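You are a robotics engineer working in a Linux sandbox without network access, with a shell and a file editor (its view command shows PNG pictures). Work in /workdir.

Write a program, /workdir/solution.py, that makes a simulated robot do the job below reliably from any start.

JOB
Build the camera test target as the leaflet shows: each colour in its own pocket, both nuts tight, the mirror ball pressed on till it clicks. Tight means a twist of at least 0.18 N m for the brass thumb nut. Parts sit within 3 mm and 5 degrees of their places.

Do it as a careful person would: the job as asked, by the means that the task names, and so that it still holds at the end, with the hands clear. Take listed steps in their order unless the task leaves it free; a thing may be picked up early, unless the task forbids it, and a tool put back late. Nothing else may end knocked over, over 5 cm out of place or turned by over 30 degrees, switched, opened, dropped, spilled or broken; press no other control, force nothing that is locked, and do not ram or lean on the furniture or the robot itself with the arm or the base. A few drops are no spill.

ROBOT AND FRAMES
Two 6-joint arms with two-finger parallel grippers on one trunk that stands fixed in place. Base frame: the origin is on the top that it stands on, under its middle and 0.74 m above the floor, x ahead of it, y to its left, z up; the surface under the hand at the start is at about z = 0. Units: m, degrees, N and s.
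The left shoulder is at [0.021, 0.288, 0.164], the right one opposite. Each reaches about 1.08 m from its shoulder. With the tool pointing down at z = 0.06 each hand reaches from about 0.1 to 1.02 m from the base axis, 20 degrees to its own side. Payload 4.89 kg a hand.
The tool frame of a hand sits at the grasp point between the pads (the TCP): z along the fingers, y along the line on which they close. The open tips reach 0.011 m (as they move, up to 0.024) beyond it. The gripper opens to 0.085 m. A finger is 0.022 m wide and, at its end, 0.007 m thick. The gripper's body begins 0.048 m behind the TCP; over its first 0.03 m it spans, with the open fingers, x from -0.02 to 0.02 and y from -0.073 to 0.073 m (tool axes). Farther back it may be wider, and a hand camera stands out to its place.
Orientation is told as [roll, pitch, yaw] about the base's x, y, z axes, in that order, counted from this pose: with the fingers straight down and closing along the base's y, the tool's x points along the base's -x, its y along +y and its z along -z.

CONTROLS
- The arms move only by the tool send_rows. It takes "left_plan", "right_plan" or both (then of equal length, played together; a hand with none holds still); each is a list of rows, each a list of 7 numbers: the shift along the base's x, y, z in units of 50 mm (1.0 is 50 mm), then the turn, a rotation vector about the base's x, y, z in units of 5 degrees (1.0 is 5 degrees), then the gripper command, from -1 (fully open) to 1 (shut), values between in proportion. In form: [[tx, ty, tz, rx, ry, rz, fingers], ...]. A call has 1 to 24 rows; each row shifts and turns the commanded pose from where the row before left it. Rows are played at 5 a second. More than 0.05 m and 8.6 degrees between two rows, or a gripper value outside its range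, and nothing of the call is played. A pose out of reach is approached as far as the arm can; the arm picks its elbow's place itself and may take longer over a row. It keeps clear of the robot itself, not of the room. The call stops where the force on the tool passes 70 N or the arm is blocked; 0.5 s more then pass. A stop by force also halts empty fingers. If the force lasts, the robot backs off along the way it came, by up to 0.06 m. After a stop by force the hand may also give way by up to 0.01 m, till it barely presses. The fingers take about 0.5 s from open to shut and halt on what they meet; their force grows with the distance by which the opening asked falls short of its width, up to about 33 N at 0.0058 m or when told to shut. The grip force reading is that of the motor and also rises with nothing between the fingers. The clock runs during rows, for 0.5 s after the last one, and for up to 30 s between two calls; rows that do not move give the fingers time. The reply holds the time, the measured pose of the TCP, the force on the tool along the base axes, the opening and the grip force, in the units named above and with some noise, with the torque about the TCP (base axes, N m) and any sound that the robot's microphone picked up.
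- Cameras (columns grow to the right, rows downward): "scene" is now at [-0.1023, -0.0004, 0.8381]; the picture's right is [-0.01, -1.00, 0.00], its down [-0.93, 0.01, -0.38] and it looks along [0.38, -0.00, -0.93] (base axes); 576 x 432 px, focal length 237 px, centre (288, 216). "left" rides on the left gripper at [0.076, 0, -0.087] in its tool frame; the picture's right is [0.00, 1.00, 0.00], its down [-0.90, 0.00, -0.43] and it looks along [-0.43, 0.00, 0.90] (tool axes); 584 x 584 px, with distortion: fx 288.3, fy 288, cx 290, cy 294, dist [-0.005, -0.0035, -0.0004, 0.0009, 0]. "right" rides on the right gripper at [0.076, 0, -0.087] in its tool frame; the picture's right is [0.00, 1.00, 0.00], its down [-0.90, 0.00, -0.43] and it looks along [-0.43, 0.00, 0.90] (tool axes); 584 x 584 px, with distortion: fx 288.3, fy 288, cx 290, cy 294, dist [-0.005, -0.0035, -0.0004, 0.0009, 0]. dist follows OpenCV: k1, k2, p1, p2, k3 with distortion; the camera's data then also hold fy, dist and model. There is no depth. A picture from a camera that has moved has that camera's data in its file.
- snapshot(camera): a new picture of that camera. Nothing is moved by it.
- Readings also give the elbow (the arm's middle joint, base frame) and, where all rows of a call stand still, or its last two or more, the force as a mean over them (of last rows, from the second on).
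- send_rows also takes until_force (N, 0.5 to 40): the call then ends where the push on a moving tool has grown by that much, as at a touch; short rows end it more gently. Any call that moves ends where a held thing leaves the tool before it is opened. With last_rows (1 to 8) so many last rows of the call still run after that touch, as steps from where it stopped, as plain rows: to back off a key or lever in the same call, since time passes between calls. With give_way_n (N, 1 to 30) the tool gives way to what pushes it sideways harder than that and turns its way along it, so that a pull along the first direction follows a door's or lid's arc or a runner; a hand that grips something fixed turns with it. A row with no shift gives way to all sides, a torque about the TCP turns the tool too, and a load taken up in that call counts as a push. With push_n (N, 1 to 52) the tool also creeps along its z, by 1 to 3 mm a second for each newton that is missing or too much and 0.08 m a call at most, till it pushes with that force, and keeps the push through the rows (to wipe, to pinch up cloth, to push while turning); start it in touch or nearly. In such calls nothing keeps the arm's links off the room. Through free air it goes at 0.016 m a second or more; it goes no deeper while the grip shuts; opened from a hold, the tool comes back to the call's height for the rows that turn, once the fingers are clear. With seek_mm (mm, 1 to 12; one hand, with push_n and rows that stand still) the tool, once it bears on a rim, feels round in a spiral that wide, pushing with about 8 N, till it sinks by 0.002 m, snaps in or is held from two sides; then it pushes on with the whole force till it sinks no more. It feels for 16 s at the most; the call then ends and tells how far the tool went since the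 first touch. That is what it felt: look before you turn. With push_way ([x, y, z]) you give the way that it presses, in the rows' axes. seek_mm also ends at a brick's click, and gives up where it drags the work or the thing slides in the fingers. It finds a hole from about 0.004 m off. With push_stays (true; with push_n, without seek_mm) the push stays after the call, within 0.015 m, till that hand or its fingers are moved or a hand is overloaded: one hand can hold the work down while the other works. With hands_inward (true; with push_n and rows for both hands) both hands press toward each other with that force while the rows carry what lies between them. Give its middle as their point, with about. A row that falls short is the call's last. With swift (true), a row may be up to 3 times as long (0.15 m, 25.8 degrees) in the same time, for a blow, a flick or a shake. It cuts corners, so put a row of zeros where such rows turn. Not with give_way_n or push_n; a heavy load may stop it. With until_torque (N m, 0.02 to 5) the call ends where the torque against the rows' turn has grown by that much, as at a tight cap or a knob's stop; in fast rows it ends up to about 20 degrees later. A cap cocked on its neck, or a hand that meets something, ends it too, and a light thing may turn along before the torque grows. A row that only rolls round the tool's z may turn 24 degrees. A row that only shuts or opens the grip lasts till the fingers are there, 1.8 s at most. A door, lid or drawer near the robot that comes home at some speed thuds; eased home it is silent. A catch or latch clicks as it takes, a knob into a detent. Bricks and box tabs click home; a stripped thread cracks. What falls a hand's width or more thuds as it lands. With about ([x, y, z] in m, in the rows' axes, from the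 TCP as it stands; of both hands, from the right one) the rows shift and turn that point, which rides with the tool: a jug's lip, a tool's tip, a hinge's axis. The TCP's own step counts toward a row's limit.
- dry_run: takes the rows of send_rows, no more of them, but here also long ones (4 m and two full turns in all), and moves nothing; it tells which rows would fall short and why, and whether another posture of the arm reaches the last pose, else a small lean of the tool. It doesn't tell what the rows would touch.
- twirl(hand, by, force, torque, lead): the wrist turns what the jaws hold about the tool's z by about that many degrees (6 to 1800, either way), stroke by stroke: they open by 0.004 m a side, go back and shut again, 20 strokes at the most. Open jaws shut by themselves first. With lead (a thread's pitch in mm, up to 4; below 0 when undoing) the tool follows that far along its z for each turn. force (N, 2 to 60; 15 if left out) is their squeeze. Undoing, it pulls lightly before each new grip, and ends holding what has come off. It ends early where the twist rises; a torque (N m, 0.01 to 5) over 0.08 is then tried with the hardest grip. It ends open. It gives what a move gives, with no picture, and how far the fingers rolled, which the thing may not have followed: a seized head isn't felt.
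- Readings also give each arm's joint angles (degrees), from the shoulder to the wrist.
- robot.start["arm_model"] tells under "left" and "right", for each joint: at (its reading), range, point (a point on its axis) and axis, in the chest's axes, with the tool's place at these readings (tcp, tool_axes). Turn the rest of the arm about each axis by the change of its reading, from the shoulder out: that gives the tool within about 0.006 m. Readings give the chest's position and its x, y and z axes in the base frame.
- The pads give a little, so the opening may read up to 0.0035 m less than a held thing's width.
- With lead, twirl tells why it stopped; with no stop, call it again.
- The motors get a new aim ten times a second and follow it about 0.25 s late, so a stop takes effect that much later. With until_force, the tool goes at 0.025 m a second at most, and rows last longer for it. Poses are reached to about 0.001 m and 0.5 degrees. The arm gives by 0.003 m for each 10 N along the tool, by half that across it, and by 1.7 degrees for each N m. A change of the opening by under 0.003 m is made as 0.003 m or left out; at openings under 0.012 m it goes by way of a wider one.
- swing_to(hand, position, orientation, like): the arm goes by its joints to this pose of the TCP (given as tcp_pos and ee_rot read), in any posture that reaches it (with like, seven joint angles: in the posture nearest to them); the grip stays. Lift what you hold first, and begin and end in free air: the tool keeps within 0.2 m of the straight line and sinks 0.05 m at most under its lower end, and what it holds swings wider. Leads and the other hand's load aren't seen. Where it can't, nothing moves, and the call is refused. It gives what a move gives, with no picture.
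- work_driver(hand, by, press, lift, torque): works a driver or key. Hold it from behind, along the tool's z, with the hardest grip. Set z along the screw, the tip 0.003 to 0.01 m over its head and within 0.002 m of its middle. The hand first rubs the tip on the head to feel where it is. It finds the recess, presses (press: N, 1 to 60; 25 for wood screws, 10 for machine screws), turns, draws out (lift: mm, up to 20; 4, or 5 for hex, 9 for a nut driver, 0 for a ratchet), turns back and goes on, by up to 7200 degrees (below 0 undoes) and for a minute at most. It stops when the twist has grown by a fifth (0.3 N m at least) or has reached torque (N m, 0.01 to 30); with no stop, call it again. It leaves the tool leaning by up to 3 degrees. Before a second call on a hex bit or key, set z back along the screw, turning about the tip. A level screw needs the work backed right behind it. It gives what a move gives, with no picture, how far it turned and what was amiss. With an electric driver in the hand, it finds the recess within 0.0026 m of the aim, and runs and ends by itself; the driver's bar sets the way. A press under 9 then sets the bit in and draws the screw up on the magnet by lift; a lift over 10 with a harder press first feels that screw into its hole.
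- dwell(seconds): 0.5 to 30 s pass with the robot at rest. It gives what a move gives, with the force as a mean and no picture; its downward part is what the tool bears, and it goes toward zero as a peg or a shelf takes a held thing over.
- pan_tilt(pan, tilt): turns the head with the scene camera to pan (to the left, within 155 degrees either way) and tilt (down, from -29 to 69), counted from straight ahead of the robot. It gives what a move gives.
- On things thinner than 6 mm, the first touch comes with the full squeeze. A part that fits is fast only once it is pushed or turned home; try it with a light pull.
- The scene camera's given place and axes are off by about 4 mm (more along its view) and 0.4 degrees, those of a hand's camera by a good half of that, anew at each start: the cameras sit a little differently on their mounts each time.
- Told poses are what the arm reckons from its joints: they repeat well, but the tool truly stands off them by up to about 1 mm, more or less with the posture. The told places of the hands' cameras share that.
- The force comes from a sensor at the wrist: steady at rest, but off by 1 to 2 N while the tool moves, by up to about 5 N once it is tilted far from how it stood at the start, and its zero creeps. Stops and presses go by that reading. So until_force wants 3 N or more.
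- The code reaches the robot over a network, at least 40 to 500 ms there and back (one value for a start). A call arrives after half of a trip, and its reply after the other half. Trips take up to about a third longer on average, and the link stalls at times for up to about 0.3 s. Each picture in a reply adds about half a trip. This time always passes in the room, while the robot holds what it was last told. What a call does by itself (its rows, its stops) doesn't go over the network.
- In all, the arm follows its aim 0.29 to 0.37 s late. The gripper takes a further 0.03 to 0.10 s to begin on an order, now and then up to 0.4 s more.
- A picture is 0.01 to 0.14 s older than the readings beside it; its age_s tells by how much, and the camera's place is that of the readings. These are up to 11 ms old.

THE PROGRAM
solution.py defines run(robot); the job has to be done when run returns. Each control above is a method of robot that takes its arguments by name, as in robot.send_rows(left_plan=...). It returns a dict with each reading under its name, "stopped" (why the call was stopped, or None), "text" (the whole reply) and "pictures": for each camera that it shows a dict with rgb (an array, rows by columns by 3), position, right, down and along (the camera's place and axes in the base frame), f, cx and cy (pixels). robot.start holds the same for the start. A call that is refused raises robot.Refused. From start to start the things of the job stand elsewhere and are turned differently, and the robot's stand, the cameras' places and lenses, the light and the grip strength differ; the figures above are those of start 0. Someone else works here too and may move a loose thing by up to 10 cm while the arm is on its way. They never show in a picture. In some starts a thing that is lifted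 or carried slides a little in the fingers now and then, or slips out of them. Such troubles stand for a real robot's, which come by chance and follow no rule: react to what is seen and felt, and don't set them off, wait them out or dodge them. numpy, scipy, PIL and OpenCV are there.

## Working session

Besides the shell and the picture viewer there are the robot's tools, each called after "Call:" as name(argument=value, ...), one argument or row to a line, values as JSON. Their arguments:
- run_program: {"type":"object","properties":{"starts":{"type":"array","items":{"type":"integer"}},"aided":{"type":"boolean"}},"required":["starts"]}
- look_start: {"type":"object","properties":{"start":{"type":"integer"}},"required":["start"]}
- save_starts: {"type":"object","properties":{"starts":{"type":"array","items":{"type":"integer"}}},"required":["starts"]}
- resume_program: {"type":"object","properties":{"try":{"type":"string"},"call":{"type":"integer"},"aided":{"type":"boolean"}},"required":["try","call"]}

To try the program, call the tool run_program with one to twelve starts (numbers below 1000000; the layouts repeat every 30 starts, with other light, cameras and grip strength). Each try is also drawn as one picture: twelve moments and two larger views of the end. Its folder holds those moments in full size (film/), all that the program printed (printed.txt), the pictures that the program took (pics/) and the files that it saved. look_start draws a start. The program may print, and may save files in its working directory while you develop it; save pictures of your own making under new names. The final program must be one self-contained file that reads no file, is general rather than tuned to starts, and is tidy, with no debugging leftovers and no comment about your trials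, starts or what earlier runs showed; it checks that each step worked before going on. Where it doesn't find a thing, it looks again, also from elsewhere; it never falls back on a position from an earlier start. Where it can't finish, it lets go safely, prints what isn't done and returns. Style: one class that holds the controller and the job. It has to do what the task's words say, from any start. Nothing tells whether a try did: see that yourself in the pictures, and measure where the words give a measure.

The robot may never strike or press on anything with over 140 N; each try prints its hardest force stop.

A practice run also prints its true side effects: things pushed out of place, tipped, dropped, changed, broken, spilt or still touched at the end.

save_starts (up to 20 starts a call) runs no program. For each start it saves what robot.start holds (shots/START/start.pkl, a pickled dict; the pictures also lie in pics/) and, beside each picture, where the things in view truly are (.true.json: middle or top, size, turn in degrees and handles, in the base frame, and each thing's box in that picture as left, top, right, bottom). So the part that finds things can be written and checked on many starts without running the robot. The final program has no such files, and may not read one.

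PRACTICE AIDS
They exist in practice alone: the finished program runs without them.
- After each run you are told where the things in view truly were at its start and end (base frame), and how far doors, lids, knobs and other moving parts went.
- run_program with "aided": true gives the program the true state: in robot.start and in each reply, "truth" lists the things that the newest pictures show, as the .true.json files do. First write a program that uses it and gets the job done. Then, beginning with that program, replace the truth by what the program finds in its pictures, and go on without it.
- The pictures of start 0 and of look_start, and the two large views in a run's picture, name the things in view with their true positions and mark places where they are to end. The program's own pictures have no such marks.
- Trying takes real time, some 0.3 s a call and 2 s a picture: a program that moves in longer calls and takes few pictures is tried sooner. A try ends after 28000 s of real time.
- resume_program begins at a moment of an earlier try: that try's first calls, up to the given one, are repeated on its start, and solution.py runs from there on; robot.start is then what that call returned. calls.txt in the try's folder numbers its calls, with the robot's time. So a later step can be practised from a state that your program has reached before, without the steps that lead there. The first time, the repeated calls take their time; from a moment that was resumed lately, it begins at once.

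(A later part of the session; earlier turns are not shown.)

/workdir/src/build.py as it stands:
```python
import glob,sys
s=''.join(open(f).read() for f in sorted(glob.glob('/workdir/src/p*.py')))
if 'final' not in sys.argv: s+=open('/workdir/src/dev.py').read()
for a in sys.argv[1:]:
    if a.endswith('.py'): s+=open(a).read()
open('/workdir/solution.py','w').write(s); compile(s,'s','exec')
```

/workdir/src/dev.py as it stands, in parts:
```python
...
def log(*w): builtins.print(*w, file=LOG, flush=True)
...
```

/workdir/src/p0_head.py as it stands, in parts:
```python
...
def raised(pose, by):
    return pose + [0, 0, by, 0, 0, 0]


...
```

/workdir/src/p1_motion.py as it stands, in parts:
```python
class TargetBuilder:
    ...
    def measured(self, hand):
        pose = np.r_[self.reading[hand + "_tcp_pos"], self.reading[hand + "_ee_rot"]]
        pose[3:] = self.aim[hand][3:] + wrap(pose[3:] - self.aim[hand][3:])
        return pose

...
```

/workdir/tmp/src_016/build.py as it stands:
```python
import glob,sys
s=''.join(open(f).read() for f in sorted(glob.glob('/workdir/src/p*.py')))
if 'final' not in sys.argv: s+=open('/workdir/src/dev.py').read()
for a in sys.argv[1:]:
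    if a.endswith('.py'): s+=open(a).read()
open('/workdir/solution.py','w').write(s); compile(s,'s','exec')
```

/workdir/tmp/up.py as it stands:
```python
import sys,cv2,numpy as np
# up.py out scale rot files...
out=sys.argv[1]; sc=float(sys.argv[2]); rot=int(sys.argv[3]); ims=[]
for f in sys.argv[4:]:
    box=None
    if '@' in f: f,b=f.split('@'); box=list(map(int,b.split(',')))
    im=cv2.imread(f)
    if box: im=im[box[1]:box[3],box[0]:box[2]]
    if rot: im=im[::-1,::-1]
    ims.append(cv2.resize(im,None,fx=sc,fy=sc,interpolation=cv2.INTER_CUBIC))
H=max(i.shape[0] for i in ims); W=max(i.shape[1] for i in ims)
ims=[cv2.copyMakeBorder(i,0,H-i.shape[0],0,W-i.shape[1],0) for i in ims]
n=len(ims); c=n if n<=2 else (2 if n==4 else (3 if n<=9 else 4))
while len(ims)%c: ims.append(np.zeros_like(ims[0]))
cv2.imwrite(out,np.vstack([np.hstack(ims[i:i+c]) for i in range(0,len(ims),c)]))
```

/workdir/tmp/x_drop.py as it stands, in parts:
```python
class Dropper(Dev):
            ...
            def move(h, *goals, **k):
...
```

Call:
run_program(
  starts=[12,14],
  aided=true,
)

```text
start 12: the program ran to its end; ended at 943 s after 773 calls; force stops 0; side effects: none; picture: runs/027_start12/film.png
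truly, at the start (base frame, m): target base middle [0.261, 0.029, 0.02], turned -22.0 degrees; red block middle [0.239, -0.234, 0.013], turned 4.0 degrees; green block middle [0.309, -0.327, 0.013], turned -92.0 degrees; blue block middle [0.234, -0.172, 0.013], turned -92.0 degrees; white block middle [0.3, -0.232, 0.013], turned -72.0 degrees; grey block middle [0.229, -0.324, 0.013], turned -92.0 degrees; yellow block middle [0.313, -0.175, 0.013], turned -92.0 degrees; window mask middle [0.293, 0.314, 0.025], turned -89.0 degrees; brass thumb nut middle [0.19, 0.387, 0.012], turned -89.0 degrees; brass thumb nut middle [0.191, 0.317, 0.012], turned -89.0 degrees; mirror ball middle [0.188, 0.242, 0.035], turned -89.0 degrees; target leaflet middle [0.543, 0.021, 0.133], turned -85.0 degrees; yellow t-shirt middle [0.518, -0.371, 0.036], its own corners (two of the hem, then the upper outer ends) [[0.439, -0.375, 0.005], [0.511, -0.367, 0.005], [0.567, -0.469, 0.005], [0.463, -0.294, 0.005]], the middle of its top edge [0.602, -0.394, 0.009], 20% lying open; blue washing tub middle [0.515, -0.38, 0.043], turned -90.0 degrees; folded blue t-shirt middle [0.535, 0.485, 0.031], turned -89.0 degrees; folded red t-shirt middle [0.545, 0.489, 0.01], turned -91.0 degrees
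truly, at the end (base frame, m): target base middle [0.375, -0.008, 0.02], turned -10.0 degrees; red block middle [0.322, 0.005, 0.019], turned -100.0 degrees; green block middle [0.377, -0.004, 0.019], turned -100.0 degrees; white block middle [0.312, -0.05, 0.019], turned -100.0 degrees; grey block middle [0.368, -0.059, 0.019], turned -100.0 degrees; yellow block middle [0.423, -0.068, 0.019], turned 170.0 degrees; window mask middle [0.371, -0.032, 0.038], turned -10.0 degrees; brass thumb nut middle [0.269, -0.015, 0.041], turned -16.0 degrees; mirror ball middle [0.188, 0.242, 0.035], turned -89.0 degrees; target leaflet middle [0.604, 0.02, 0.133], turned -90.0 degrees; block tray middle [0.271, -0.25, 0.006], turned -92.0 degrees; mask tray middle [0.255, 0.313, 0.008], turned -89.0 degrees; yellow t-shirt middle [0.518, -0.371, 0.036], its own corners (two of the hem, then the upper outer ends) [[0.439, -0.375, 0.005], [0.511, -0.367, 0.005], [0.567, -0.469, 0.005], [0.463, -0.294, 0.005]], the middle of its top edge [0.602, -0.394, 0.009], 20% lying open; blue washing tub middle [0.515, -0.38, 0.043], turned -90.0 degrees
CRASH

start 14: the program ran to its end; ended at 910 s after 741 calls; force stops 0; side effects: none; picture: runs/027_start14/film.png
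truly, at the start (base frame, m): target base middle [0.288, 0.001, 0.02], turned 6.0 degrees; green block middle [0.353, -0.37, 0.013], turned -77.0 degrees; white block middle [0.336, -0.296, 0.013], turned -77.0 degrees; yellow block middle [0.319, -0.222, 0.013], turned -77.0 degrees; window mask middle [0.351, 0.247, 0.025], turned 86.0 degrees; brass thumb nut middle [0.233, 0.334, 0.012], turned -87.0 degrees; brass thumb nut middle [0.237, 0.264, 0.012], turned -87.0 degrees; mirror ball middle [0.237, 0.189, 0.035], turned -87.0 degrees; target leaflet middle [0.558, 0.022, 0.133], turned -90.0 degrees; yellow t-shirt middle [0.568, -0.421, 0.036], its own corners (two of the hem, then the upper outer ends) [[0.489, -0.425, 0.005], [0.561, -0.417, 0.005], [0.617, -0.519, 0.005], [0.513, -0.344, 0.005]], the middle of its top edge [0.652, -0.444, 0.009], 20% lying open; blue washing tub middle [0.565, -0.43, 0.043], turned -90.0 degrees; folded blue t-shirt middle [0.585, 0.435, 0.031], turned -89.0 degrees; folded red t-shirt middle [0.595, 0.439, 0.01], turned -91.0 degrees; mask tray middle [0.301, 0.262, 0.008], turned -87.0 degrees
truly, at the end (base frame, m): target base middle [0.286, 0.002, 0.02], turned 5.0 degrees; red block middle [0.23, 0.001, 0.019], turned 95.0 degrees; green block middle [0.286, 0.006, 0.019], turned -85.0 degrees; blue block middle [0.342, 0.011, 0.019], turned -175.0 degrees; white block middle [0.235, -0.054, 0.019], turned -85.0 degrees; grey block middle [0.29, -0.05, 0.019], turned -84.0 degrees; yellow block middle [0.346, -0.045, 0.019], turned -85.0 degrees; window mask middle [0.288, -0.023, 0.038], turned -175.0 degrees; brass thumb nut middle [0.184, -0.031, 0.04], turned 119.0 degrees; brass thumb nut middle [0.392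, -0.013, 0.04], turned 175.0 degrees; mirror ball middle [0.237, 0.189, 0.035], turned -87.0 degrees; target leaflet middle [0.558, 0.022, 0.133], turned -90.0 degrees; mask tray middle [0.301, 0.262, 0.008], turned -87.0 degrees; block tray middle [0.297, -0.305, 0.006], turned -77.0 degrees; yellow t-shirt middle [0.568, -0.421, 0.036], its own corners (two of the hem, then the upper outer ends) [[0.489, -0.425, 0.005], [0.561, -0.417, 0.005], [0.617, -0.519, 0.005], [0.513, -0.344, 0.005]], the middle of its top edge [0.652, -0.444, 0.009], 20% lying open; blue washing tub middle [0.565, -0.43, 0.043], turned -90.0 degrees
```

```bash
cd /workdir && grep -v "held \[\|  base \[\|SEEK\|  above" runs/027_start12/log.txt | cut -c1-230; echo; grep "NUT\|>>\|HEARD" runs/027_start14/log.txt | cut -c1-260
```

```text
   [32 36s v6] cal left [ 0.4  0.8  0.2 -0.2  0.  -0. ] [260.5  29.1   0.  -21.9   0. ]
   [38 43s v8] found {'mask': [293, 314, 15, 91]}
   [38 43s v8] found {'first': [190, 317, 3, 0], 'second': [189, 387, 4, 0]}
   [38 43s v8] found {'ball': [187, 242, 2, 0]}
   [60 73s v13] cal right [ 0.2  3.2  0.5 -0.  -0.   0.1] [260.   27.5   0.  -21.8   0. ]
   [66 80s v15] found {'blue': [233, -174, 5, -1], 'green': [308, -328, 5, -2], 'red': [238, -235, 5, 4], 'yellow': [312, -176, 5, -2], 'grey': [228, -325, 5, -1], 'white': [299, -233, 5, 18]}
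   [79 94s v17] picked blue block right [ 233.3 -173.3    3.7   -1.3    0.2] pose [-0.1 -1.4] 0.036
   [96 110s v20]   sits blue block True [ 0.5 -0.6 -1.7 -0.  -0.   0.3] r0.71 T(314 11 f10 y-112 t0)
   [109 125s v22] picked green block right [ 308.3 -327.     4.4   -1.4    0.5] pose [ 0.  -1.2] 0.036
   [126 141s v25]   sits green block True [ 0.3 -0.1 -1.5 -0.  -0.  -0.7] r0.63 T(262 33 f10 y-112 t0)
      STOP 139 stopped in row 2 (right hand): the held thing left the tool; the commanded pose is now the measured one
>> red block: it isn't in the fingers
   [147 163s v29] found {'yellow': [312, -176, 5, -2], 'grey': [228, -325, 5, -2], 'white': [299, -233, 5, 18], 'red': [240, -235, 4, 2]}
   [159 179s v32] spot [ 239.8 -234.8   13.2] 0.39 [ 240.2 -234.9    3.5   92.6    0.3] az 80 T(240 -234 f4 y2 t0)
   [172 196s v34] picked red block right [ 239.5 -234.8    4.2   92.3    0.1] pose [-0.1 92.2] 0.036
   [189 214s v37]   sits red block True [ 0.7 -0.3 -0.7  0.2  0.1  0.2] r0.78 T(211 53 f10 y-112 t0)
   [202 230s v39] picked yellow block right [ 312.6 -175.7    4.    -1.5    0.1] pose [-0.2 88.6] 0.036
   [219 247s v42]   sits yellow block True [ 1.1  0.1 -0.9 -0.  -0.1  0.2] r0.85 T(294 -40 f10 y158 t0)
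   [232 260s v44] picked grey block right [ 229.  -325.2    4.3   -1.9    0. ] pose [20.  -1.8] 0.036
   [249 276s v47]   sits grey block True [ 0.7 -0.6 -0.6 -0.1 -0.1  0.2] r0.71 T(242 -20 f10 y-112 t0)
   [262 290s v49] picked white block right [ 298.9 -233.1    4.2   18.2    0.5] pose [ 0.2 18.1] 0.036
   [279 306s v52]   sits white block True [ 0.4 -0.7 -0.9  0.2  0.1  0.9] r0.80 T(189 1 f10 y-111 t0)
   [287 313s v54]   sits blue block True [ 0.6 -0.4 -1.3 -0.1 -0.   0.3] r0.72 T(314 11 f10 y-112 t0)
   [287 313s v54]   sits green block True [ 0.4 -0.  -0.8  0.  -0.  -0.5] r0.65 T(262 33 f10 y-112 t0)
   [287 313s v54]   sits red block True [ 0.5 -0.2 -0.6  0.2  0.1  0.1] r0.78 T(211 53 f10 y-112 t0)
   [287 313s v54]   sits yellow block True [ 0.9  0.2 -0.7 -0.2 -0.2 -0.1] r0.83 T(294 -40 f10 y158 t0)
   [287 313s v54]   sits grey block True [ 0.7 -0.5 -0.4 -0.2 -0.   0.1] r0.72 T(242 -20 f10 y-112 t0)
   [287 313s v54]   sits white block True [ 0.3 -0.8 -1.9 -0.2  0.   0.5] r0.81 T(189 1 f10 y-111 t0)
   [303 335s v56] picked mask left [292.9 314.3  14.6  91.    0. ] pose [ 10.  -88.9] 0.0121
   [320 352s v59]   sits mask True [ 0.2 -0.2 -0.2 -0.  -0.  -0.1] r0.88 T(252 6 f28 y-22 t0)
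   [334 365s v61] picked first nut left [191.2 317.7   4.3   0.    0.5] pose [ 25.2 -60.2] 0.024
      STOP 342 stopped in row 4 (left hand): it sank and bears again, or is held from two sides; the commanded pose is now th
   [352 386s v64]   sits first nut True [-0.3  0.6 -0.5 -0.  -0.5  0. ] r0.62 T(155 45 f38 y-38 t0)
NUT first nut (0.038, 344.0, 0, [[0.028, 0.048]])
NUT spun (1911.0, (0.033, 233.0, 0, [[0.028, 0.048]]))
>> second nut: it isn't where it was
   [428 495s v71] found {'second': [189, 387, 3, 0]}
   [443 519s v74] spot [188.7 387.4  12.4] 0.21 [189.3 387.8   3.4   0.    0.1] az -178 T(190 387 f4 y-89 t0)
      STOP 456 stopped in row 2 (left hand): the held thing left the tool; the commanded pose is now the measured one
>> second nut: it isn't in the fingers
   [464 546s v78] found {'second': [189, 389, 4, 0]}
   [479 570s v81] spot [189.2 389.6  13.4] 0.22 [189.5 390.3   3.6   0.    0.2] az -179 T(190 390 f4 y-86 t0)
   [493 586s v83] picked second nut left [188.4 389.    2.3  -0.4   7.5] pose [34.9 15.2] 0.0252
      HEARD 508 ['heard: thud']
      STOP 508 stopped in row 6 (left hand): the held thing left the tool; the commanded pose is now the measured one
>> second nut: the hand stopped on its way (stopped in row 6 (left hand): the held thing left the tool; the commanded pose is now the measured one)
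   [516 625s v87] found {'second': [230, -3, 32, 0]}
   [528 643s v90] spot [230.3  -2.7  42.2] 0.18 [230.5  -2.2  32.6  -0.    0.3] az 180 T(231 -2 f33 y-141 t0)
   [541 656s v92] picked second nut left [230.6  -1.7  32.9  -0.    0.6] pose [24.7 45. ] 0.0257
      STOP 544 stopped in row 7 (left hand): the held thing left the tool; the commanded pose is now the measured one
>> second nut: the hand stopped on its way (stopped in row 7 (left hand): the held thing left the tool; the commanded pose is now the measured one)
   [552 667s v94] found {'second': [267, -20, 32, 0]}
   [564 686s v97] spot [267.2 -20.3  42.3] 0.20 [267.8 -19.7  32.2   0.1   0.1] az -164 T(268 -20 f32 y173 t0)
   [577 703s v99] picked second nut left [267.4 -19.4  32.5   0.1   0.7] pose [25.  90.1] 0.026
      STOP 580 stopped in row 8 (left hand): the held thing left the tool; the commanded pose is now the measured one
>> second nut: the hand stopped on its way (stopped in row 8 (left hand): the held thing left the tool; the commanded pose is now the measured one)
   [588 715s v101] found {'second': [274, -39, 32, 0]}
   [605 735s v104] spot [273.6 -38.6  42.4] 0.21 [274.6 -38.   32.5  -0.1   0.2] az -5 T(275 -38 f32 y113 t0)
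   [618 751s v106] picked second nut left [275.1 -38.   32.   -0.1   0.6] pose [ 25.  -30.1] 0.0257
      STOP 621 stopped in row 4 (left hand): the held thing left the tool; the commanded pose is now the measured one
>> second nut: the hand stopped on its way (stopped in row 4 (left hand): the held thing left the tool; the commanded pose is now the measured one)
   [629 762s v108] found {'second': [273, -34, 32, 0]}
   [646 781s v111] spot [273.1 -34.2  42.3] 0.22 [273.9 -33.7  32.2  -0.1   0.2] az -8 T(274 -34 f32 y156 t0)
   [659 797s v113] picked second nut left [274.3 -33.8  32.7  -0.1   0.6] pose [ 25.1 -60.1] 0.024
      STOP 662 stopped in row 6 (left hand): the held thing left the tool; the commanded pose is now the measured one
>> second nut: the hand stopped on its way (stopped in row 6 (left hand): the held thing left the tool; the commanded pose is now the measured one)
   [670 807s v115] found {'second': [272, -30, 32, 0]}
   [682 827s v118] spot [272.3 -30.1  41.6] 0.18 [272.6 -29.5  32.4   0.    0.1] az -164 T(273 -30 f33 y180 t0)
   [695 844s v120] picked second nut left [272.7 -29.7  32.5   0.    0.1] pose [ 25.1 -45.3] 0.026
      STOP 698 stopped in row 5 (left hand): the held thing left the tool; the commanded pose is now the measured one
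>> second nut: the hand stopped on its way (stopped in row 5 (left hand): the held thing left the tool; the commanded pose is now the measured one)
   [706 854s v122] found {'second': [270, -21, 32, 0]}
   [718 874s v125] spot [269.7 -21.4  42.3] 0.20 [270.2 -20.8  32.6   0.    0.2] az -172 T(270 -21 f33 y-122 t0)
   [732 893s v127] picked second nut left [270.6 -20.9  32.5   0.    0.3] pose [ 25.1 -75. ] 0.026
      STOP 735 stopped in row 7 (left hand): the held thing left the tool; the commanded pose is now the measured one
>> second nut: the hand stopped on its way (stopped in row 7 (left hand): the held thing left the tool; the commanded pose is now the measured one)
   [743 904s v129] found {'second': [266, -8, 33, 0]}
   [755 924s v132] spot [266.2  -8.3  42.8] 0.19 [266.7  -7.6  32.7   0.    0.2] az -165 T(267 -8 f33 y-37 t0)
   [768 939s v134] picked second nut left [266.6  -7.3  33.7   0.    0.5] pose [ 24.9 -15.3] 0.024
      STOP 771 stopped in row 4 (left hand): the held thing left the tool; the commanded pose is now the measured one
>> second nut: the hand stopped on its way (stopped in row 4 (left hand): the held thing left the tool; the commanded pose is now the measured one)
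Traceback (most recent call last):
  File "solution.py", line 1491, in run
    try: j.build()
         ~~~~~~~^^
  File "solution.py", line 1511, in build
    j.install(name); j.nut_levels[name] = .038
    ~~~~~~~~~^^^^^^
  File "solution.py", line 1268, in install
    raise RuntimeError(f"the {name} isn't in its place")
RuntimeError: the second nut isn't in its place

>> CRASH

NUT first nut (0.038, 270.0, 0, [[0.028, 0.048]])
NUT spun (1910.0, (0.033, 160.0, 0, [[0.028, 0.048]]))
NUT second nut (0.038, 268.0, 0, [[0.028, 0.048]])
NUT spun (1865.0, (0.033, 203.0, 0, [[0.028, 0.048]]))
NUT first nut [0.02, 0.05, 0.05, 0.03, 0.06, 0.05, 0.02, 0.02, 0.03, 0.03, 0.06, 0.0] (2075.0, (0.032, 355.0, 0, [[0.028, 0.048]]))
NUT second nut [0.0, 0.03, 0.01, 0.0, -0.02, 0.02, 0.02, 0.03, 0.02, 0.0, 0.02] (2030.0, (0.032, 38.0, 0, [[0.028, 0.048]]))
NUT first nut [0.01, -0.04, -0.02, 0.0, 0.0, 0.0, 0.02, 0.01, 0.01, 0.03, 0.04] (2240.0, (0.032, 190.0, 0, [[0.028, 0.048]]))
NUT second nut [0.0, 0.0, 0.01, 0.02, 0.01, 0.06, 0.01, 0.01, 0.06, 0.09, 0.08, 0.05, 0.08] (2193.0, (0.032, 235.0, 0, [[0.028, 0.048]]))
NUT first nut [0.2, 0.16, 0.25, 0.31, 0.24, 0.33, 0.44, 0.45, 0.45, 0.58, 0.61, 0.38, 0.37] (2317.0, (0.032, 113.0, 0, [[0.028, 0.048]]))
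NUT second nut [0.21, 0.18, 0.22, 0.34, 0.36, 0.28, 0.39, 0.44, 0.48, 0.44, 0.39, 0.43, 0.58, 0.54, 0.46] (2299.0, (0.032, 129.0, 0, [[0.028, 0.048]]))
NUT first nut [0.18, 0.03, 0.28, 0.42, 0.31, 0.21, -0.07, 0.05, 0.27, 0.27, 0.13, -0.04, 0.55, 0.41, 0.14] (2319.0, (0.032, 111.0, 0, [[0.028, 0.048]]))
NUT second nut [-0.03, 0.65, 0.49, 0.32] (2307.0, (0.032, 121.0, 0, [[0.028, 0.048]]))
NUT undo first nut [0.06, -0.37, -0.55, -0.46, -0.47, -0.26, -0.23, -0.14, -0.02, 0.03, -0.21, -0.59, -0.52, -0.35] (2316.0, (0.032, 114.0, 0, [[0.028, 0.048]]))
NUT undo second nut [-0.27, -0.16, 0.01, -0.46, -0.55, -0.52, -0.53, -0.54, -0.42, -0.45, -0.43, -0.3, -0.36, -0.41] (2259.0, (0.032, 169.0, 0, [[0.028, 0.048]]))
```

View /workdir/runs/027_start12/film.png

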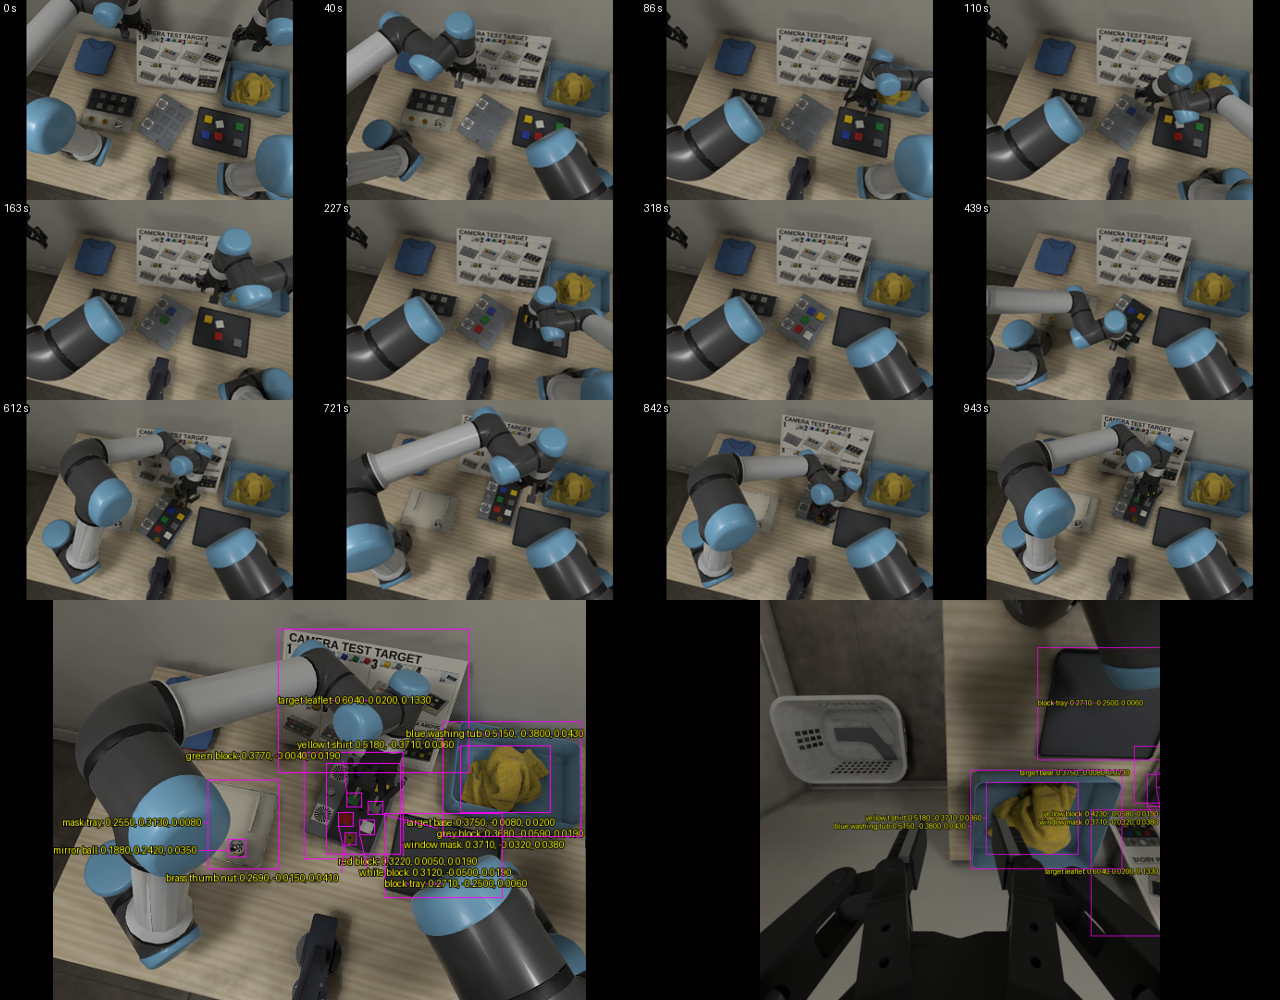

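```bash
cd /workdir
sed "s/@MODE@/mask/" tmp/x_tight.py > tmp/x_t1.py && python3 src/build.py tmp/x_t1.py; sed -n 1,2000p runs/027_start12/calls.txt | sed -n 490,512p | cut -c1-220; grep -n -A14 "493 586s" runs/027_start12/log.txt | cut -c1-200; python3 tmp/up.py tmp/a.png 0.7 0 runs/027_start12/v8{3,4,5,6,7,8}.png
```

```text
490 582.5 s send_rows
491 584.3 s send_rows
492 585.4 s send_rows
493 586.5 s send_rows
494 586.5 s dry_run
495 586.7 s dry_run
496 590.7 s send_rows
497 590.8 s snapshot
498 592.2 s send_rows
499 593.3 s send_rows
500 594.4 s send_rows
501 611.7 s send_rows
502 612.6 s send_rows
503 612.7 s dry_run
504 612.8 s dry_run
505 614.7 s send_rows
506 614.8 s snapshot
507 615.0 s dry_run
508 616.7 s send_rows
509 618.0 s send_rows
510 618.9 s send_rows
511 618.9 s dry_run
512 621.8 s send_rows
69:   [493 586s v83] picked second nut left [188.4 389.    2.3  -0.4   7.5] pose [34.9 15.2] 0.0252
70-   [497 591s v84]   held [ 1.3  0.3 -0.4 -0.  -0.1  0. ] r0.45 [348.6 -32.7  58.1 -14.8   0.3] T(349 -33 f60 y-118 t3)
71-   [497 591s v84]   base [-0.2  0.5  0.3  0.   0.   0. ] 0.91 0.93 goal [  0.   31.3 -15. ]
72-   [500 594s v84]   above -2.6 err [ 0.1 -0.5 -2.8  0.4 -0.1 -0.1] F [0.0, 2.2, 2.4]
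73-      SEEK ['the left tool went since the first touch: [-0.0007, 0.0017, -0.0015]']
74-   [506 615s v85]   held [-0.2  0.3 -0.  -0.  -0.   0. ] r0.42 [343.9 -28.6  56.  -15.2   0.6] T(344 -29 f58 y-128 t6)
75-      HEARD 508 ['heard: thud']
76-      STOP 508 stopped in row 6 (left hand): the held thing left the tool; the commanded pose is now the measured one
77->> second nut: the hand stopped on its way (stopped in row 6 (left hand): the held thing left the tool; the commanded pose is now the measured one)
78-   [516 625s v87] found {'second': [230, -3, 32, 0]}
79-   [528 643s v90] spot [230.3  -2.7  42.2] 0.18 [230.5  -2.2  32.6  -0.    0.3] az 180 T(231 -2 f33 y-141 t0)
80-   [541 656s v92] picked second nut left [230.6  -1.7  32.9  -0.    0.6] pose [24.7 45. ] 0.0257
81-      STOP 544 stopped in row 7 (left hand): the held thing left the tool; the commanded pose is now the measured one
82->> second nut: the hand stopped on its way (stopped in row 7 (left hand): the held thing left the tool; the commanded pose is now the measured one)
83-   [552 667s v94] found {'second': [267, -20, 32, 0]}
```

Call:
run_program(
  starts=[14],
  aided=true,
)

```text
start 14: the program ran to its end; ended at 688 s after 535 calls; force stops 0; side effects: none; picture: runs/028_start14/film.png
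truly, at the start (base frame, m): target base middle [0.288, 0.001, 0.02], turned 6.0 degrees; green block middle [0.353, -0.37, 0.013], turned -77.0 degrees; white block middle [0.336, -0.296, 0.013], turned -77.0 degrees; yellow block middle [0.319, -0.222, 0.013], turned -77.0 degrees; window mask middle [0.351, 0.247, 0.025], turned 86.0 degrees; brass thumb nut middle [0.233, 0.334, 0.012], turned -87.0 degrees; brass thumb nut middle [0.237, 0.264, 0.012], turned -87.0 degrees; mirror ball middle [0.237, 0.189, 0.035], turned -87.0 degrees; target leaflet middle [0.558, 0.022, 0.133], turned -90.0 degrees; yellow t-shirt middle [0.568, -0.421, 0.036], its own corners (two of the hem, then the upper outer ends) [[0.489, -0.425, 0.005], [0.561, -0.417, 0.005], [0.617, -0.519, 0.005], [0.513, -0.344, 0.005]], the middle of its top edge [0.652, -0.444, 0.009], 20% lying open; blue washing tub middle [0.565, -0.43, 0.043], turned -90.0 degrees; folded blue t-shirt middle [0.585, 0.435, 0.031], turned -89.0 degrees; folded red t-shirt middle [0.595, 0.439, 0.01], turned -91.0 degrees; mask tray middle [0.301, 0.262, 0.008], turned -87.0 degrees
truly, at the end (base frame, m): target base middle [0.286, 0.001, 0.02], turned 5.0 degrees; red block middle [0.258, -0.298, 0.013], turned 148.0 degrees; green block middle [0.353, -0.37, 0.013], turned -77.0 degrees; blue block middle [0.241, -0.24, 0.013], turned -77.0 degrees; white block middle [0.336, -0.296, 0.013], turned -77.0 degrees; grey block middle [0.275, -0.388, 0.013], turned -77.0 degrees; yellow block middle [0.319, -0.222, 0.013], turned -77.0 degrees; window mask middle [0.288, -0.023, 0.037], turned -175.0 degrees; brass thumb nut middle [0.184, -0.032, 0.039], turned 40.0 degrees; brass thumb nut middle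 [0.391, -0.013, 0.039], turned 41.0 degrees; mirror ball middle [0.237, 0.189, 0.035], turned -87.0 degrees; target leaflet middle [0.558, 0.022, 0.133], turned -90.0 degrees; mask tray middle [0.301, 0.262, 0.008], turned -87.0 degrees; block tray middle [0.297, -0.305, 0.006], turned -77.0 degrees; yellow t-shirt middle [0.568, -0.421, 0.036], its own corners (two of the hem, then the upper outer ends) [[0.489, -0.425, 0.005], [0.561, -0.417, 0.005], [0.617, -0.519, 0.005], [0.513, -0.344, 0.005]], the middle of its top edge [0.652, -0.444, 0.009], 20% lying open; blue washing tub middle [0.565, -0.43, 0.043], turned -90.0 degrees
```

View /workdir/tmp/a.png

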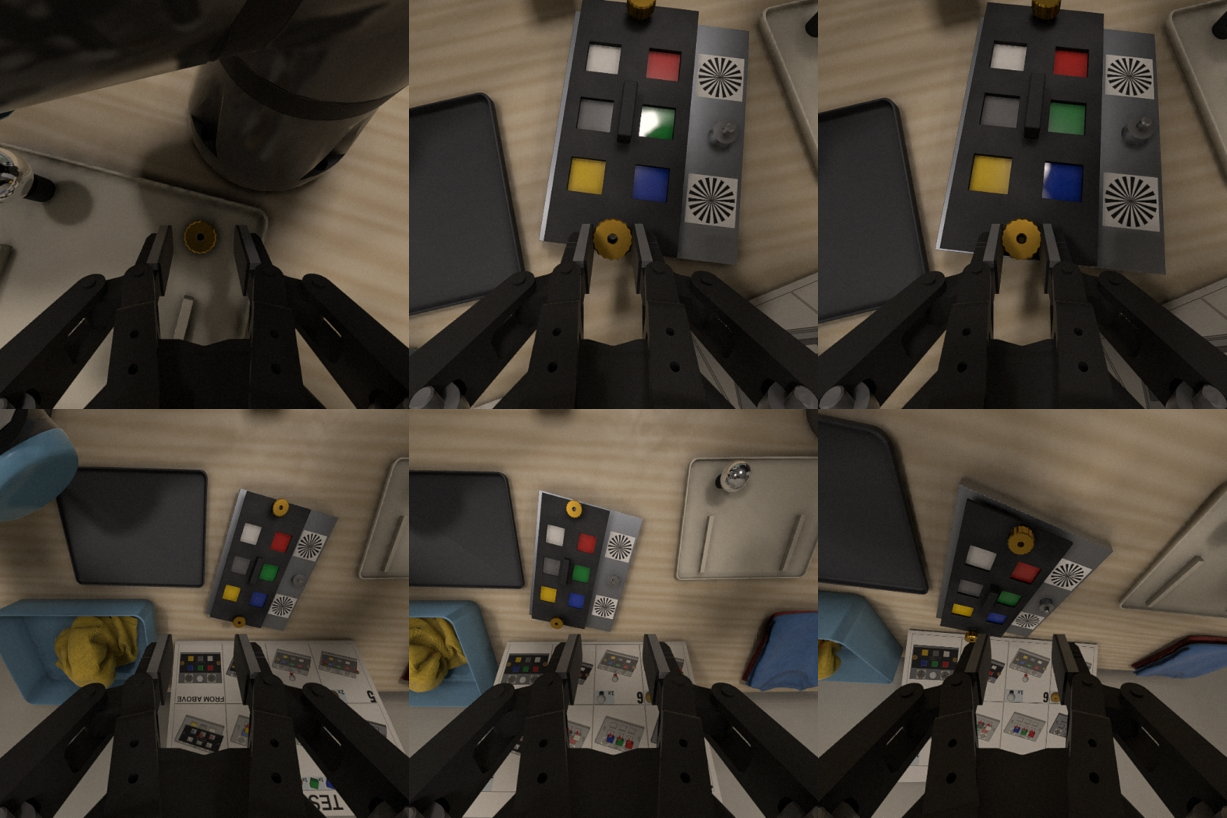

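```bash
cd /workdir && grep "NUT\|>>\|HEARD" runs/028_start14/log.txt | cut -c1-260; cat tmp/resume.py; grep -h -A3 "  above" runs/02[78]*/log.txt runs/018*/log.txt runs/016*/log.txt| grep -B1 -A2 "STOP.*sank\|SEEK" | grep -v "^--" | cut -c1-150 | head -60
```

```text
NUT first nut (0.038, 270.0, 0, [[0.027, 0.047]])
NUT spun (1911.0, (0.033, 159.0, 0, [[0.027, 0.047]]))
NUT second nut (0.038, 270.0, 0, [[0.027, 0.047]])
NUT spun (1911.0, (0.033, 159.0, 0, [[0.027, 0.047]]))
NUT first nut [-0.03, -0.01, -0.02, -0.02, -0.05, -0.04, -0.04, -0.06, -0.04, -0.02, -0.05] (2076.0, (0.032, 354.0, 0, [[0.027, 0.047]]))
NUT second nut [0.01, 0.0, 0.0, -0.01, 0.02, 0.02, 0.02, -0.01, 0.02, 0.02, 0.0] (2078.0, (0.032, 352.0, 0, [[0.027, 0.047]]))
NUT first nut [0.0, 0.0, 0.0, 0.02, 0.0, -0.02, -0.01, -0.01, 0.01, -0.01, -0.02] (2241.0, (0.032, 189.0, 0, [[0.027, 0.047]]))
NUT second nut [0.01, -0.02, 0.02, -0.01, 0.01, -0.01, 0.01, 0.0, -0.01, -0.01, 0.01] (2243.0, (0.032, 187.0, 0, [[0.027, 0.047]]))
NUT first nut [0.07, 0.04, 0.03, 0.03, 0.02, 0.06, 0.06, 0.03, 0.03, -0.01, 0.0, 0.05, 0.05] (2408.0, (0.031, 22.0, 0, [[0.027, 0.047]]))
NUT second nut [0.02, -0.02, -0.02, -0.01, 0.04, -0.03, 0.01, -0.01, -0.01, -0.01, 0.03] (2403.0, (0.031, 27.0, 0, [[0.027, 0.047]]))
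NUT first nut [0.12, 0.2, 0.21, 0.37, 0.4, 0.27, 0.23, 0.08, -0.08, 0.63, 0.36, 0.43, 0.25, 0.1] (2455.0, (0.031, 335.0, 0, [[0.027, 0.047]]))
NUT second nut [0.03, 0.17, 0.26, 0.32, 0.21, 0.13, -0.01, 0.31, 0.56, 0.44, 0.43] (2457.0, (0.031, 333.0, 0, [[0.027, 0.047]]))
NUT undo first nut [-0.03, -0.46, -0.38, -0.29, -0.14, -0.21, -0.08, -0.05, -0.03, -0.02, -0.01, 0.01, 0.0, 0.02] (2394.0, (0.031, 36.0, 0, [[0.027, 0.047]]))
NUT undo second nut [-0.33, -0.47, -0.4, -0.37, -0.24, -0.33, -0.29, -0.18, -0.2, -0.21, -0.21, -0.17, -0.18, -0.17] (2394.0, (0.031, 36.0, 0, [[0.027, 0.047]]))
# resume.py DIR VIEW 'code using j' : builds solution.py that restores the state of that view; prints the call to resume at
import sys,pickle,subprocess,base64,zlib,textwrap
d,k,code=sys.argv[1],int(sys.argv[2]),sys.argv[3]
if code.endswith('.py'): code=open(code).read()
v=pickle.load(open(d+'/views.pkl','rb'))[k]
blob=base64.b64encode(zlib.compress(pickle.dumps(v['state']))).decode()
open('/workdir/tmp/x_resume.py','w').write(f'''
def run(robot):
    import base64, zlib
    j = Dev.__new__(Dev); j.robot = Tap(robot); j.robot.n = {v['call']}
    j.clicked = False; j.spoilt = []
    vars(j).update(pickle.loads(zlib.decompress(base64.b64decode("{blob}"))))
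    j.reading = j.robot.dwell(seconds=0.5)
    try:
{textwrap.indent(code,' '*8)}
    except Exception: log(traceback.format_exc()); print('CRASH')
    pickle.dump(Dev.V, open('views.pkl', 'wb'))
''')
subprocess.run(['python3','/workdir/src/build.py','/workdir/tmp/x_resume.py']); print('call',v['call'])
   [341 373s v62]   above 0.2 err [ 0.5 -0.2  0.2  0.1 -0.1  0.3] F [2.6, 2.6, -0.4]
      STOP 342 stopped in row 4 (left hand): it sank and bears again, or is held from two sides; the commanded pose is now th
      SEEK ['the left tool went since the first touch: [0.0006, 0.0006, 0.0001]']
   [342 377s v62]   above -0.5 err [ 1.   0.4 -0.6 -0.5  0.2 -0.6] F [-0.3, 0.3, 0.4]
   [352 386s v64]   sits first nut True [-0.3  0.6 -0.5 -0.  -0.5  0. ] r0.62 T(155 45 f38 y-38 t0)
   [500 594s v84]   above -2.6 err [ 0.1 -0.5 -2.8  0.4 -0.1 -0.1] F [0.0, 2.2, 2.4]
      SEEK ['the left tool went since the first touch: [-0.0007, 0.0017, -0.0015]']
   [506 615s v85]   held [-0.2  0.3 -0.  -0.  -0.   0. ] r0.42 [343.9 -28.6  56.  -15.2   0.6] T(344 -29 f58 y-128 t6)
      HEARD 508 ['heard: thud']
   [215 242s v39]   above 6.1 err [ 0.9 -0.3  6.3  0.2  0.1  0. ] F [0.6, -0.5, 0.8]
      STOP 216 stopped in row 4 (right hand): it sank and bears again, or is held from two sides; the commanded pose is now t
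      SEEK ['the right tool went since the first touch: [0.0056, 0.0004, -0.0068]']
   [216 253s v39]   above -0.5 err [ 6.2  0.2 -0.3  0.  -0.4  0.6] F [0.3, -0.4, 1.3]
   [226 262s v41]   sits grey block True [-0.5 -0.8 -0.7 -0.1  0.1 -0. ] r0.63 T(292 -52 f10 y-84 t0)
   [324 368s v57]   above -0.3 err [ 0.7 -0.3 -0.3  0.1 -0.   0.1] F [-0.7, 0.0, 0.7]
      STOP 325 stopped in row 4 (left hand): it sank and bears again, or is held from two sides; the commanded pose is now th
      SEEK ['the left tool went since the first touch: [0.0, 0.0001, -0.0001]']
   [325 372s v57]   above -0.4 err [ 0.7 -0.2 -0.4 -0.3 -0.1 -0.5] F [-1.0, -0.8, 0.5]
   [335 382s v59]   sits first nut True [ 0.   0.1 -0.4  0.1 -0.4  0. ] r0.63 T(187 -33 f38 y-84 t0)
   [414 497s v65]   above 2.5 err [0.3 0.2 2.2 0.3 0.1 0.1] F [0.4, 2.1, -0.4]
      STOP 415 stopped in row 4 (left hand): it sank and bears again, or is held from two sides; the commanded pose is now th
      SEEK ['the left tool went since the first touch: [-0.0005, 0.0011, 0.0003]']
   [415 501s v65]   above 0.8 err [-0.1  0.9  0.6 -0.9 -0.4 -0.8] F [0.8, -1.8, 0.4]
   [425 510s v67]   sits second nut True [ 0.4  0.6 -0.9  0.1 -0.3  0. ] r0.72 T(393 -13 f38 y-87 t0)
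   [118 144s v23]   above -0.3 err [ 0.6 -0.1 -0.3 -0.1 -0.4 -0.1] F [-0.2, -0.8, 1.4]
      STOP 119 stopped in row 4 (left hand): it sank and bears again, or is held from two sides; the commanded pose is now th
      SEEK ['the left tool went since the first touch: [0.0, -0.0001, -0.0001]']
   [119 148s v23]   above -0.5 err [ 0.7 -0.2 -0.5 -0.1  0.1 -0.6] F [-1.1, -0.2, 1.1]
   [129 157s v25]   sits first nut True [-0.1 -0.  -0.5 -0.1 -0.2 -0. ] r0.61 T(187 -33 f38 y-84 t0)
   [208 274s v31]   above -0.4 err [ 0.4 -0.  -0.7  0.1  0.1  0.5] F [-0.2, 0.4, 1.1]
      STOP 209 stopped in row 4 (left hand): it sank and bears again, or is held from two sides; the commanded pose is now th
      SEEK ['the left tool went since the first touch: [0.0001, 0.0001, -0.0002]']
   [209 279s v31]   above -0.6 err [ 0.5  0.1 -0.9 -0.   0.4  0.8] F [0.1, 0.6, 0.9]
   [219 288s v33]   sits second nut True [ 0.3  0.1 -0.8 -0.1 -0.3  0. ] r0.73 T(392 -13 f38 y-85 t0)
   [322 401s v71]   above -0.0 err [ 0.3 -0.6 -0.   0.2 -0.2  0.1] F [2.0, -0.4, -0.7]
      STOP 323 stopped in row 4 (left hand): it sank and bears again, or is held from two sides; the commanded pose is now th
      SEEK ['the left tool went since the first touch: [0.0006, -0.0003, -0.0009]']
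   [323 408s v71]   above -0.5 err [ 1.1 -0.7 -0.7  0.6  0.8  0.3] F [1.9, 0.4, -1.4]
   [333 419s v73]   sits first nut True [-0.   0.6 -0.  -0.2  0.2  0. ] r0.69 T(378 20 f38 y-104 t0)
   [408 546s v78]   above -0.9 err [ 1.  -0.2 -0.9 -0.4  0.2 -0.2] F [1.5, -0.8, -0.9]
      STOP 409 stopped in row 4 (left hand): it sank and bears again, or is held from two sides; the commanded pose is now th
      SEEK ['the left tool went since the first touch: [0.0, 0.0, -0.0002]']
   [409 550s v78]   above -1.1 err [ 1.  -0.2 -1.1 -0.6  0.1 -0.8] F [0.9, -1.2, -0.9]
   [419 561s v80]   sits second nut False [0. 0. 0. 0. 0. 0.] r0.00 T(378 20 f33 y150 t0)
   [461 611s v90]   above 1.8 err [ 0.1  0.   1.8  0.   0.2 -0.1] F [1.2, -0.3, -1.5]
      STOP 462 stopped in row 4 (left hand): it sank and bears again, or is held from two sides; the commanded pose is now th
      SEEK ['the left tool went since the first touch: [0.0004, 0.0006, 0.0002]']
   [462 617s v90]   above -0.3 err [ 0.5  0.7 -0.3 -0.8 -0.  -1.3] F [1.0, -1.1, -1.0]
   [472 628s v92]   sits second nut False [ 0. -0.  0.  0.  0.  0.] r0.00 T(378 21 f33 y150 t0)
   [514 678s v102]   above -0.6 err [ 0.6 -0.1 -0.6  0.1  0.1 -0.3] F [1.2, -0.8, -0.6]
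      STOP 515 stopped in row 4 (left hand): it sank and bears again, or is held from two sides; the commanded pose is now th
      SEEK ['the left tool went since the first touch: [0.0, 0.0, -0.0002]']
   [515 683s v102]   above -0.8 err [ 0.6 -0.1 -0.8  0.3 -0.   0.3] F [2.0, 0.2, -0.6]
   [525 694s v104]   sits second nut False [0. 0. 0. 0. 0. 0.] r0.00 T(377 20 f33 y150 t0)
   [567 744s v114]   above 0.5 err [ 0.2 -0.1  0.6 -0.3  0.1 -0.1] F [0.9, 0.1, -1.7]
      STOP 568 stopped in row 4 (left hand): it sank and bears again, or is held from two sides; the commanded pose is now th
      SEEK ['the left tool went since the first touch: [0.0007, 0.0003, 0.0001]']
   [568 750s v114]   above -0.5 err [ 0.8  0.2 -0.5 -1.1  0.5 -1.4] F [0.8, -1.5, -1.4]
   [578 761s v116]   sits second nut False [0. 0. 0. 0. 0. 0.] r0.00 T(377 20 f33 y150 t0)
   [620 811s v126]   above 0.9 err [ 0.3 -0.3  0.9 -0.2  0.2  0.1] F [1.5, -0.3, -1.8]
```

```bash
cd /workdir
cat > tmp/c1.py <<'E'
hand = 'left'
j.aim[hand] = j.measured(hand); j.opening[hand] = 0
log(j.reading['text'][:600])
for k in range(8):
    j.move(hand, raised(j.aim[hand], 0.001 * (k > 0) * (1 + (k > 4))), rest=3)
    log(k, j.measured(hand) * [1e3, 1e3, 1e3, 1, 1, 1], j.reading[hand + '_contact_force'], j.reading[hand + '_torque'])
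j.move(hand, raised(j.aim[hand], -0.012), until_force=5); log('down', j.measured(hand) * 1e3, j.reading[hand + '_contact_force'], j.reading['stopped'])
j.move(hand, rest=3);  log('rest', j.reading[hand + '_contact_force'])
j.move(hand, raised(j.aim[hand], 0.015), until_force=3); log('pull', j.measured(hand) * 1e3, j.reading[hand + '_contact_force'], j.reading['stopped'])
log(j.reading['text'])
E
python3 tmp/resume.py runs/027_start12 84 tmp/c1.py
```

```text
call 497
```

Call:
resume_program(
  try="027_start12",
  call=501,
  aided=true,
)

```text
start 12: the program ran to its end; ended at 629 s after 12 calls; force stops 0; side effects: tg nut0 is still touched; picture: runs/029_start12/film.png
truly, at the start (base frame, m): target base middle [0.261, 0.029, 0.02], turned -22.0 degrees; red block middle [0.239, -0.234, 0.013], turned 4.0 degrees; green block middle [0.309, -0.327, 0.013], turned -92.0 degrees; blue block middle [0.234, -0.172, 0.013], turned -92.0 degrees; white block middle [0.3, -0.232, 0.013], turned -72.0 degrees; grey block middle [0.229, -0.324, 0.013], turned -92.0 degrees; yellow block middle [0.313, -0.175, 0.013], turned -92.0 degrees; window mask middle [0.293, 0.314, 0.025], turned -89.0 degrees; brass thumb nut middle [0.19, 0.387, 0.012], turned -89.0 degrees; brass thumb nut middle [0.191, 0.317, 0.012], turned -89.0 degrees; mirror ball middle [0.188, 0.242, 0.035], turned -89.0 degrees; target leaflet middle [0.543, 0.021, 0.133], turned -85.0 degrees; yellow t-shirt middle [0.518, -0.371, 0.036], its own corners (two of the hem, then the upper outer ends) [[0.439, -0.375, 0.005], [0.511, -0.367, 0.005], [0.567, -0.469, 0.005], [0.463, -0.294, 0.005]], the middle of its top edge [0.602, -0.394, 0.009], 20% lying open;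 blue washing tub middle [0.515, -0.38, 0.043], turned -90.0 degrees; folded blue t-shirt middle [0.535, 0.485, 0.031], turned -89.0 degrees; folded red t-shirt middle [0.545, 0.489, 0.01], turned -91.0 degrees
truly, at the end (base frame, m): target base middle [0.259, 0.031, 0.02], turned -21.0 degrees; red block middle [0.209, 0.055, 0.019], turned -111.0 degrees; green block middle [0.261, 0.035, 0.019], turned -112.0 degrees; blue block middle [0.312, 0.014, 0.019], turned -111.0 degrees; white block middle [0.188, 0.003, 0.019], turned -111.0 degrees; grey block middle [0.24, -0.018, 0.019], turned -111.0 degrees; yellow block middle [0.293, -0.038, 0.019], turned 159.0 degrees; window mask middle [0.25, 0.008, 0.038], turned -22.0 degrees; brass thumb nut middle [0.347, -0.03, 0.046], turned -129.0 degrees; brass thumb nut middle [0.153, 0.046, 0.041], turned -149.0 degrees; mirror ball middle [0.188, 0.242, 0.035], turned -89.0 degrees; target leaflet middle [0.543, 0.021, 0.133], turned -85.0 degrees; block tray middle [0.271, -0.25, 0.006], turned -92.0 degrees; mask tray middle [0.255, 0.313, 0.008], turned -89.0 degrees; yellow t-shirt middle [0.518, -0.371, 0.036], its own corners (two of the hem, then the upper outer ends) [[0.439, -0.375, 0.005], [0.511, -0.367, 0.005], [0.567, -0.469, 0.005], [0.463, -0.294, 0.005]], the middle of its top edge [0.602, -0.394, 0.009], 20% lying open; blue washing tub middle [0.515, -0.38, 0.043], turned -90.0 degrees
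```

```bash
cd /workdir && cat runs/029*/log.txt | cut -c1-300
```

```text
time_s: 612.8
left_tcp_pos: [0.3569, -0.0335, 0.0643]
left_ee_rot: [-0.7, 31.0, -16.7]
left_contact_force: [3.8, -4.7, -1.5]
left_mean force: [4.05, -4.6, -1.41]
left_torque: [-0.28, -0.21, 0.21]
left_finger_gap: 0.024
left_gripper_force: 24.3
left_joint angles: [37.3, 29.7, 0.0, 93.2, 93.7, 78.9, 17.9]
left_elbow: [0.2229, 0.287, 0.533]
right_tcp_pos: [0.3398, -0.5602, 0.3696]
right_ee_rot: [0.0, 0.2, 0.0]
right_contact_force: [-0.8, 0.0, 0.0]
right_mean force: [-0.72, 0.01, -0.13]
right_torque: [0.02, -0.1, 0.0]
right_finger_gap: 0.0432
right_gripper_force: 0.0
right_joint angles: [-51.8, -2
0 [356.9 -33.5  64.3  -0.7  31.  -16.7] [4.1, -4.7, -1.3] [-0.27, -0.18, 0.21]
1 [357.  -33.5  64.3  -0.7  31.1 -17.1] [4.5, -5.0, -4.6] [-0.25, -0.31, 0.23]
2 [357.  -33.2  64.3  -0.7  31.1 -17.1] [5.2, -4.3, -7.4] [-0.27, -0.31, 0.24]
3 [357.  -32.6  64.6  -0.6  31.1 -17.1] [5.9, -2.9, -9.9] [-0.27, -0.33, 0.22]
4 [356.9 -32.5  65.   -0.6  31.1 -17.1] [5.4, -2.6, -10.2] [-0.26, -0.31, 0.18]
5 [356.7 -32.1  66.1  -0.5  31.1 -17.1] [4.1, -1.9, -10.9] [-0.25, -0.38, 0.2]
6 [356.3 -32.2  67.5  -0.4  31.1 -17.1] [3.2, 0.2, -11.5] [-0.21, -0.39, 0.15]
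7 [355.5 -32.   71.   -0.4  31.2 -17.1] [0.9, 1.0, -11.9] [-0.18, -0.39, 0.14]
down [   357.     -32.7     64.5   -400.   31500.  -17100. ] [-0.1, 2.2, -1.1] stopped in row 1 (left hand): the force on the tool changed by as much as was asked; the commanded pose now lies on the row's line, as far along as the tool got
rest [3.3, -0.3, -1.3]
pull [   357.     -32.6     64.5   -500.   31400.  -17100. ] [-0.1, 1.9, -0.1] stopped in row 1 (left hand): the force on the tool changed by as much as was asked; the commanded pose now lies on the row's line, as far along as the tool got
time_s: 628.6
left_tcp_pos: [0.357, -0.0326, 0.0645]
left_ee_rot: [-0.5, 31.4, -17.1]
left_contact_force: [-0.1, 1.9, -0.1]
left_torque: [-0.18, -0.12, 0.21]
left_finger_gap: 0.024
left_gripper_force: 24.3
left_joint angles: [37.4, 29.8, 0.0, 92.9, 93.2, 79.1, 17.6]
left_elbow: [0.224, 0.2859, 0.5329]
right_tcp_pos: [0.3398, -0.5602, 0.3697]
right_ee_rot: [0.0, 0.2, 0.0]
right_contact_force: [-0.8, 0.1, -0.2]
right_torque: [-0.01, -0.11, 0.0]
right_finger_gap: 0.0432
right_gripper_force: 0.1
right_joint angles: [-51.9, -28.3, 0.0, 107.5, 79.1, 90.1, -51.9]
right_elbow: [-0.0591, -0.2569, 0.538]
left joints allow a turn about the tool's z of: [190.0, -150.0]
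chest position: [-0.0001, -0.0001, 0.1639]
chest axes: [[1.0, 0.0, 0.0], [0.0, 1.0, 0.0], [0.0, 0.0, 1.0]]
stopped in row 1 (left hand): the force on the tool changed by as much as was asked; the commanded pose now lies on the row's line, as far along as the tool got
```

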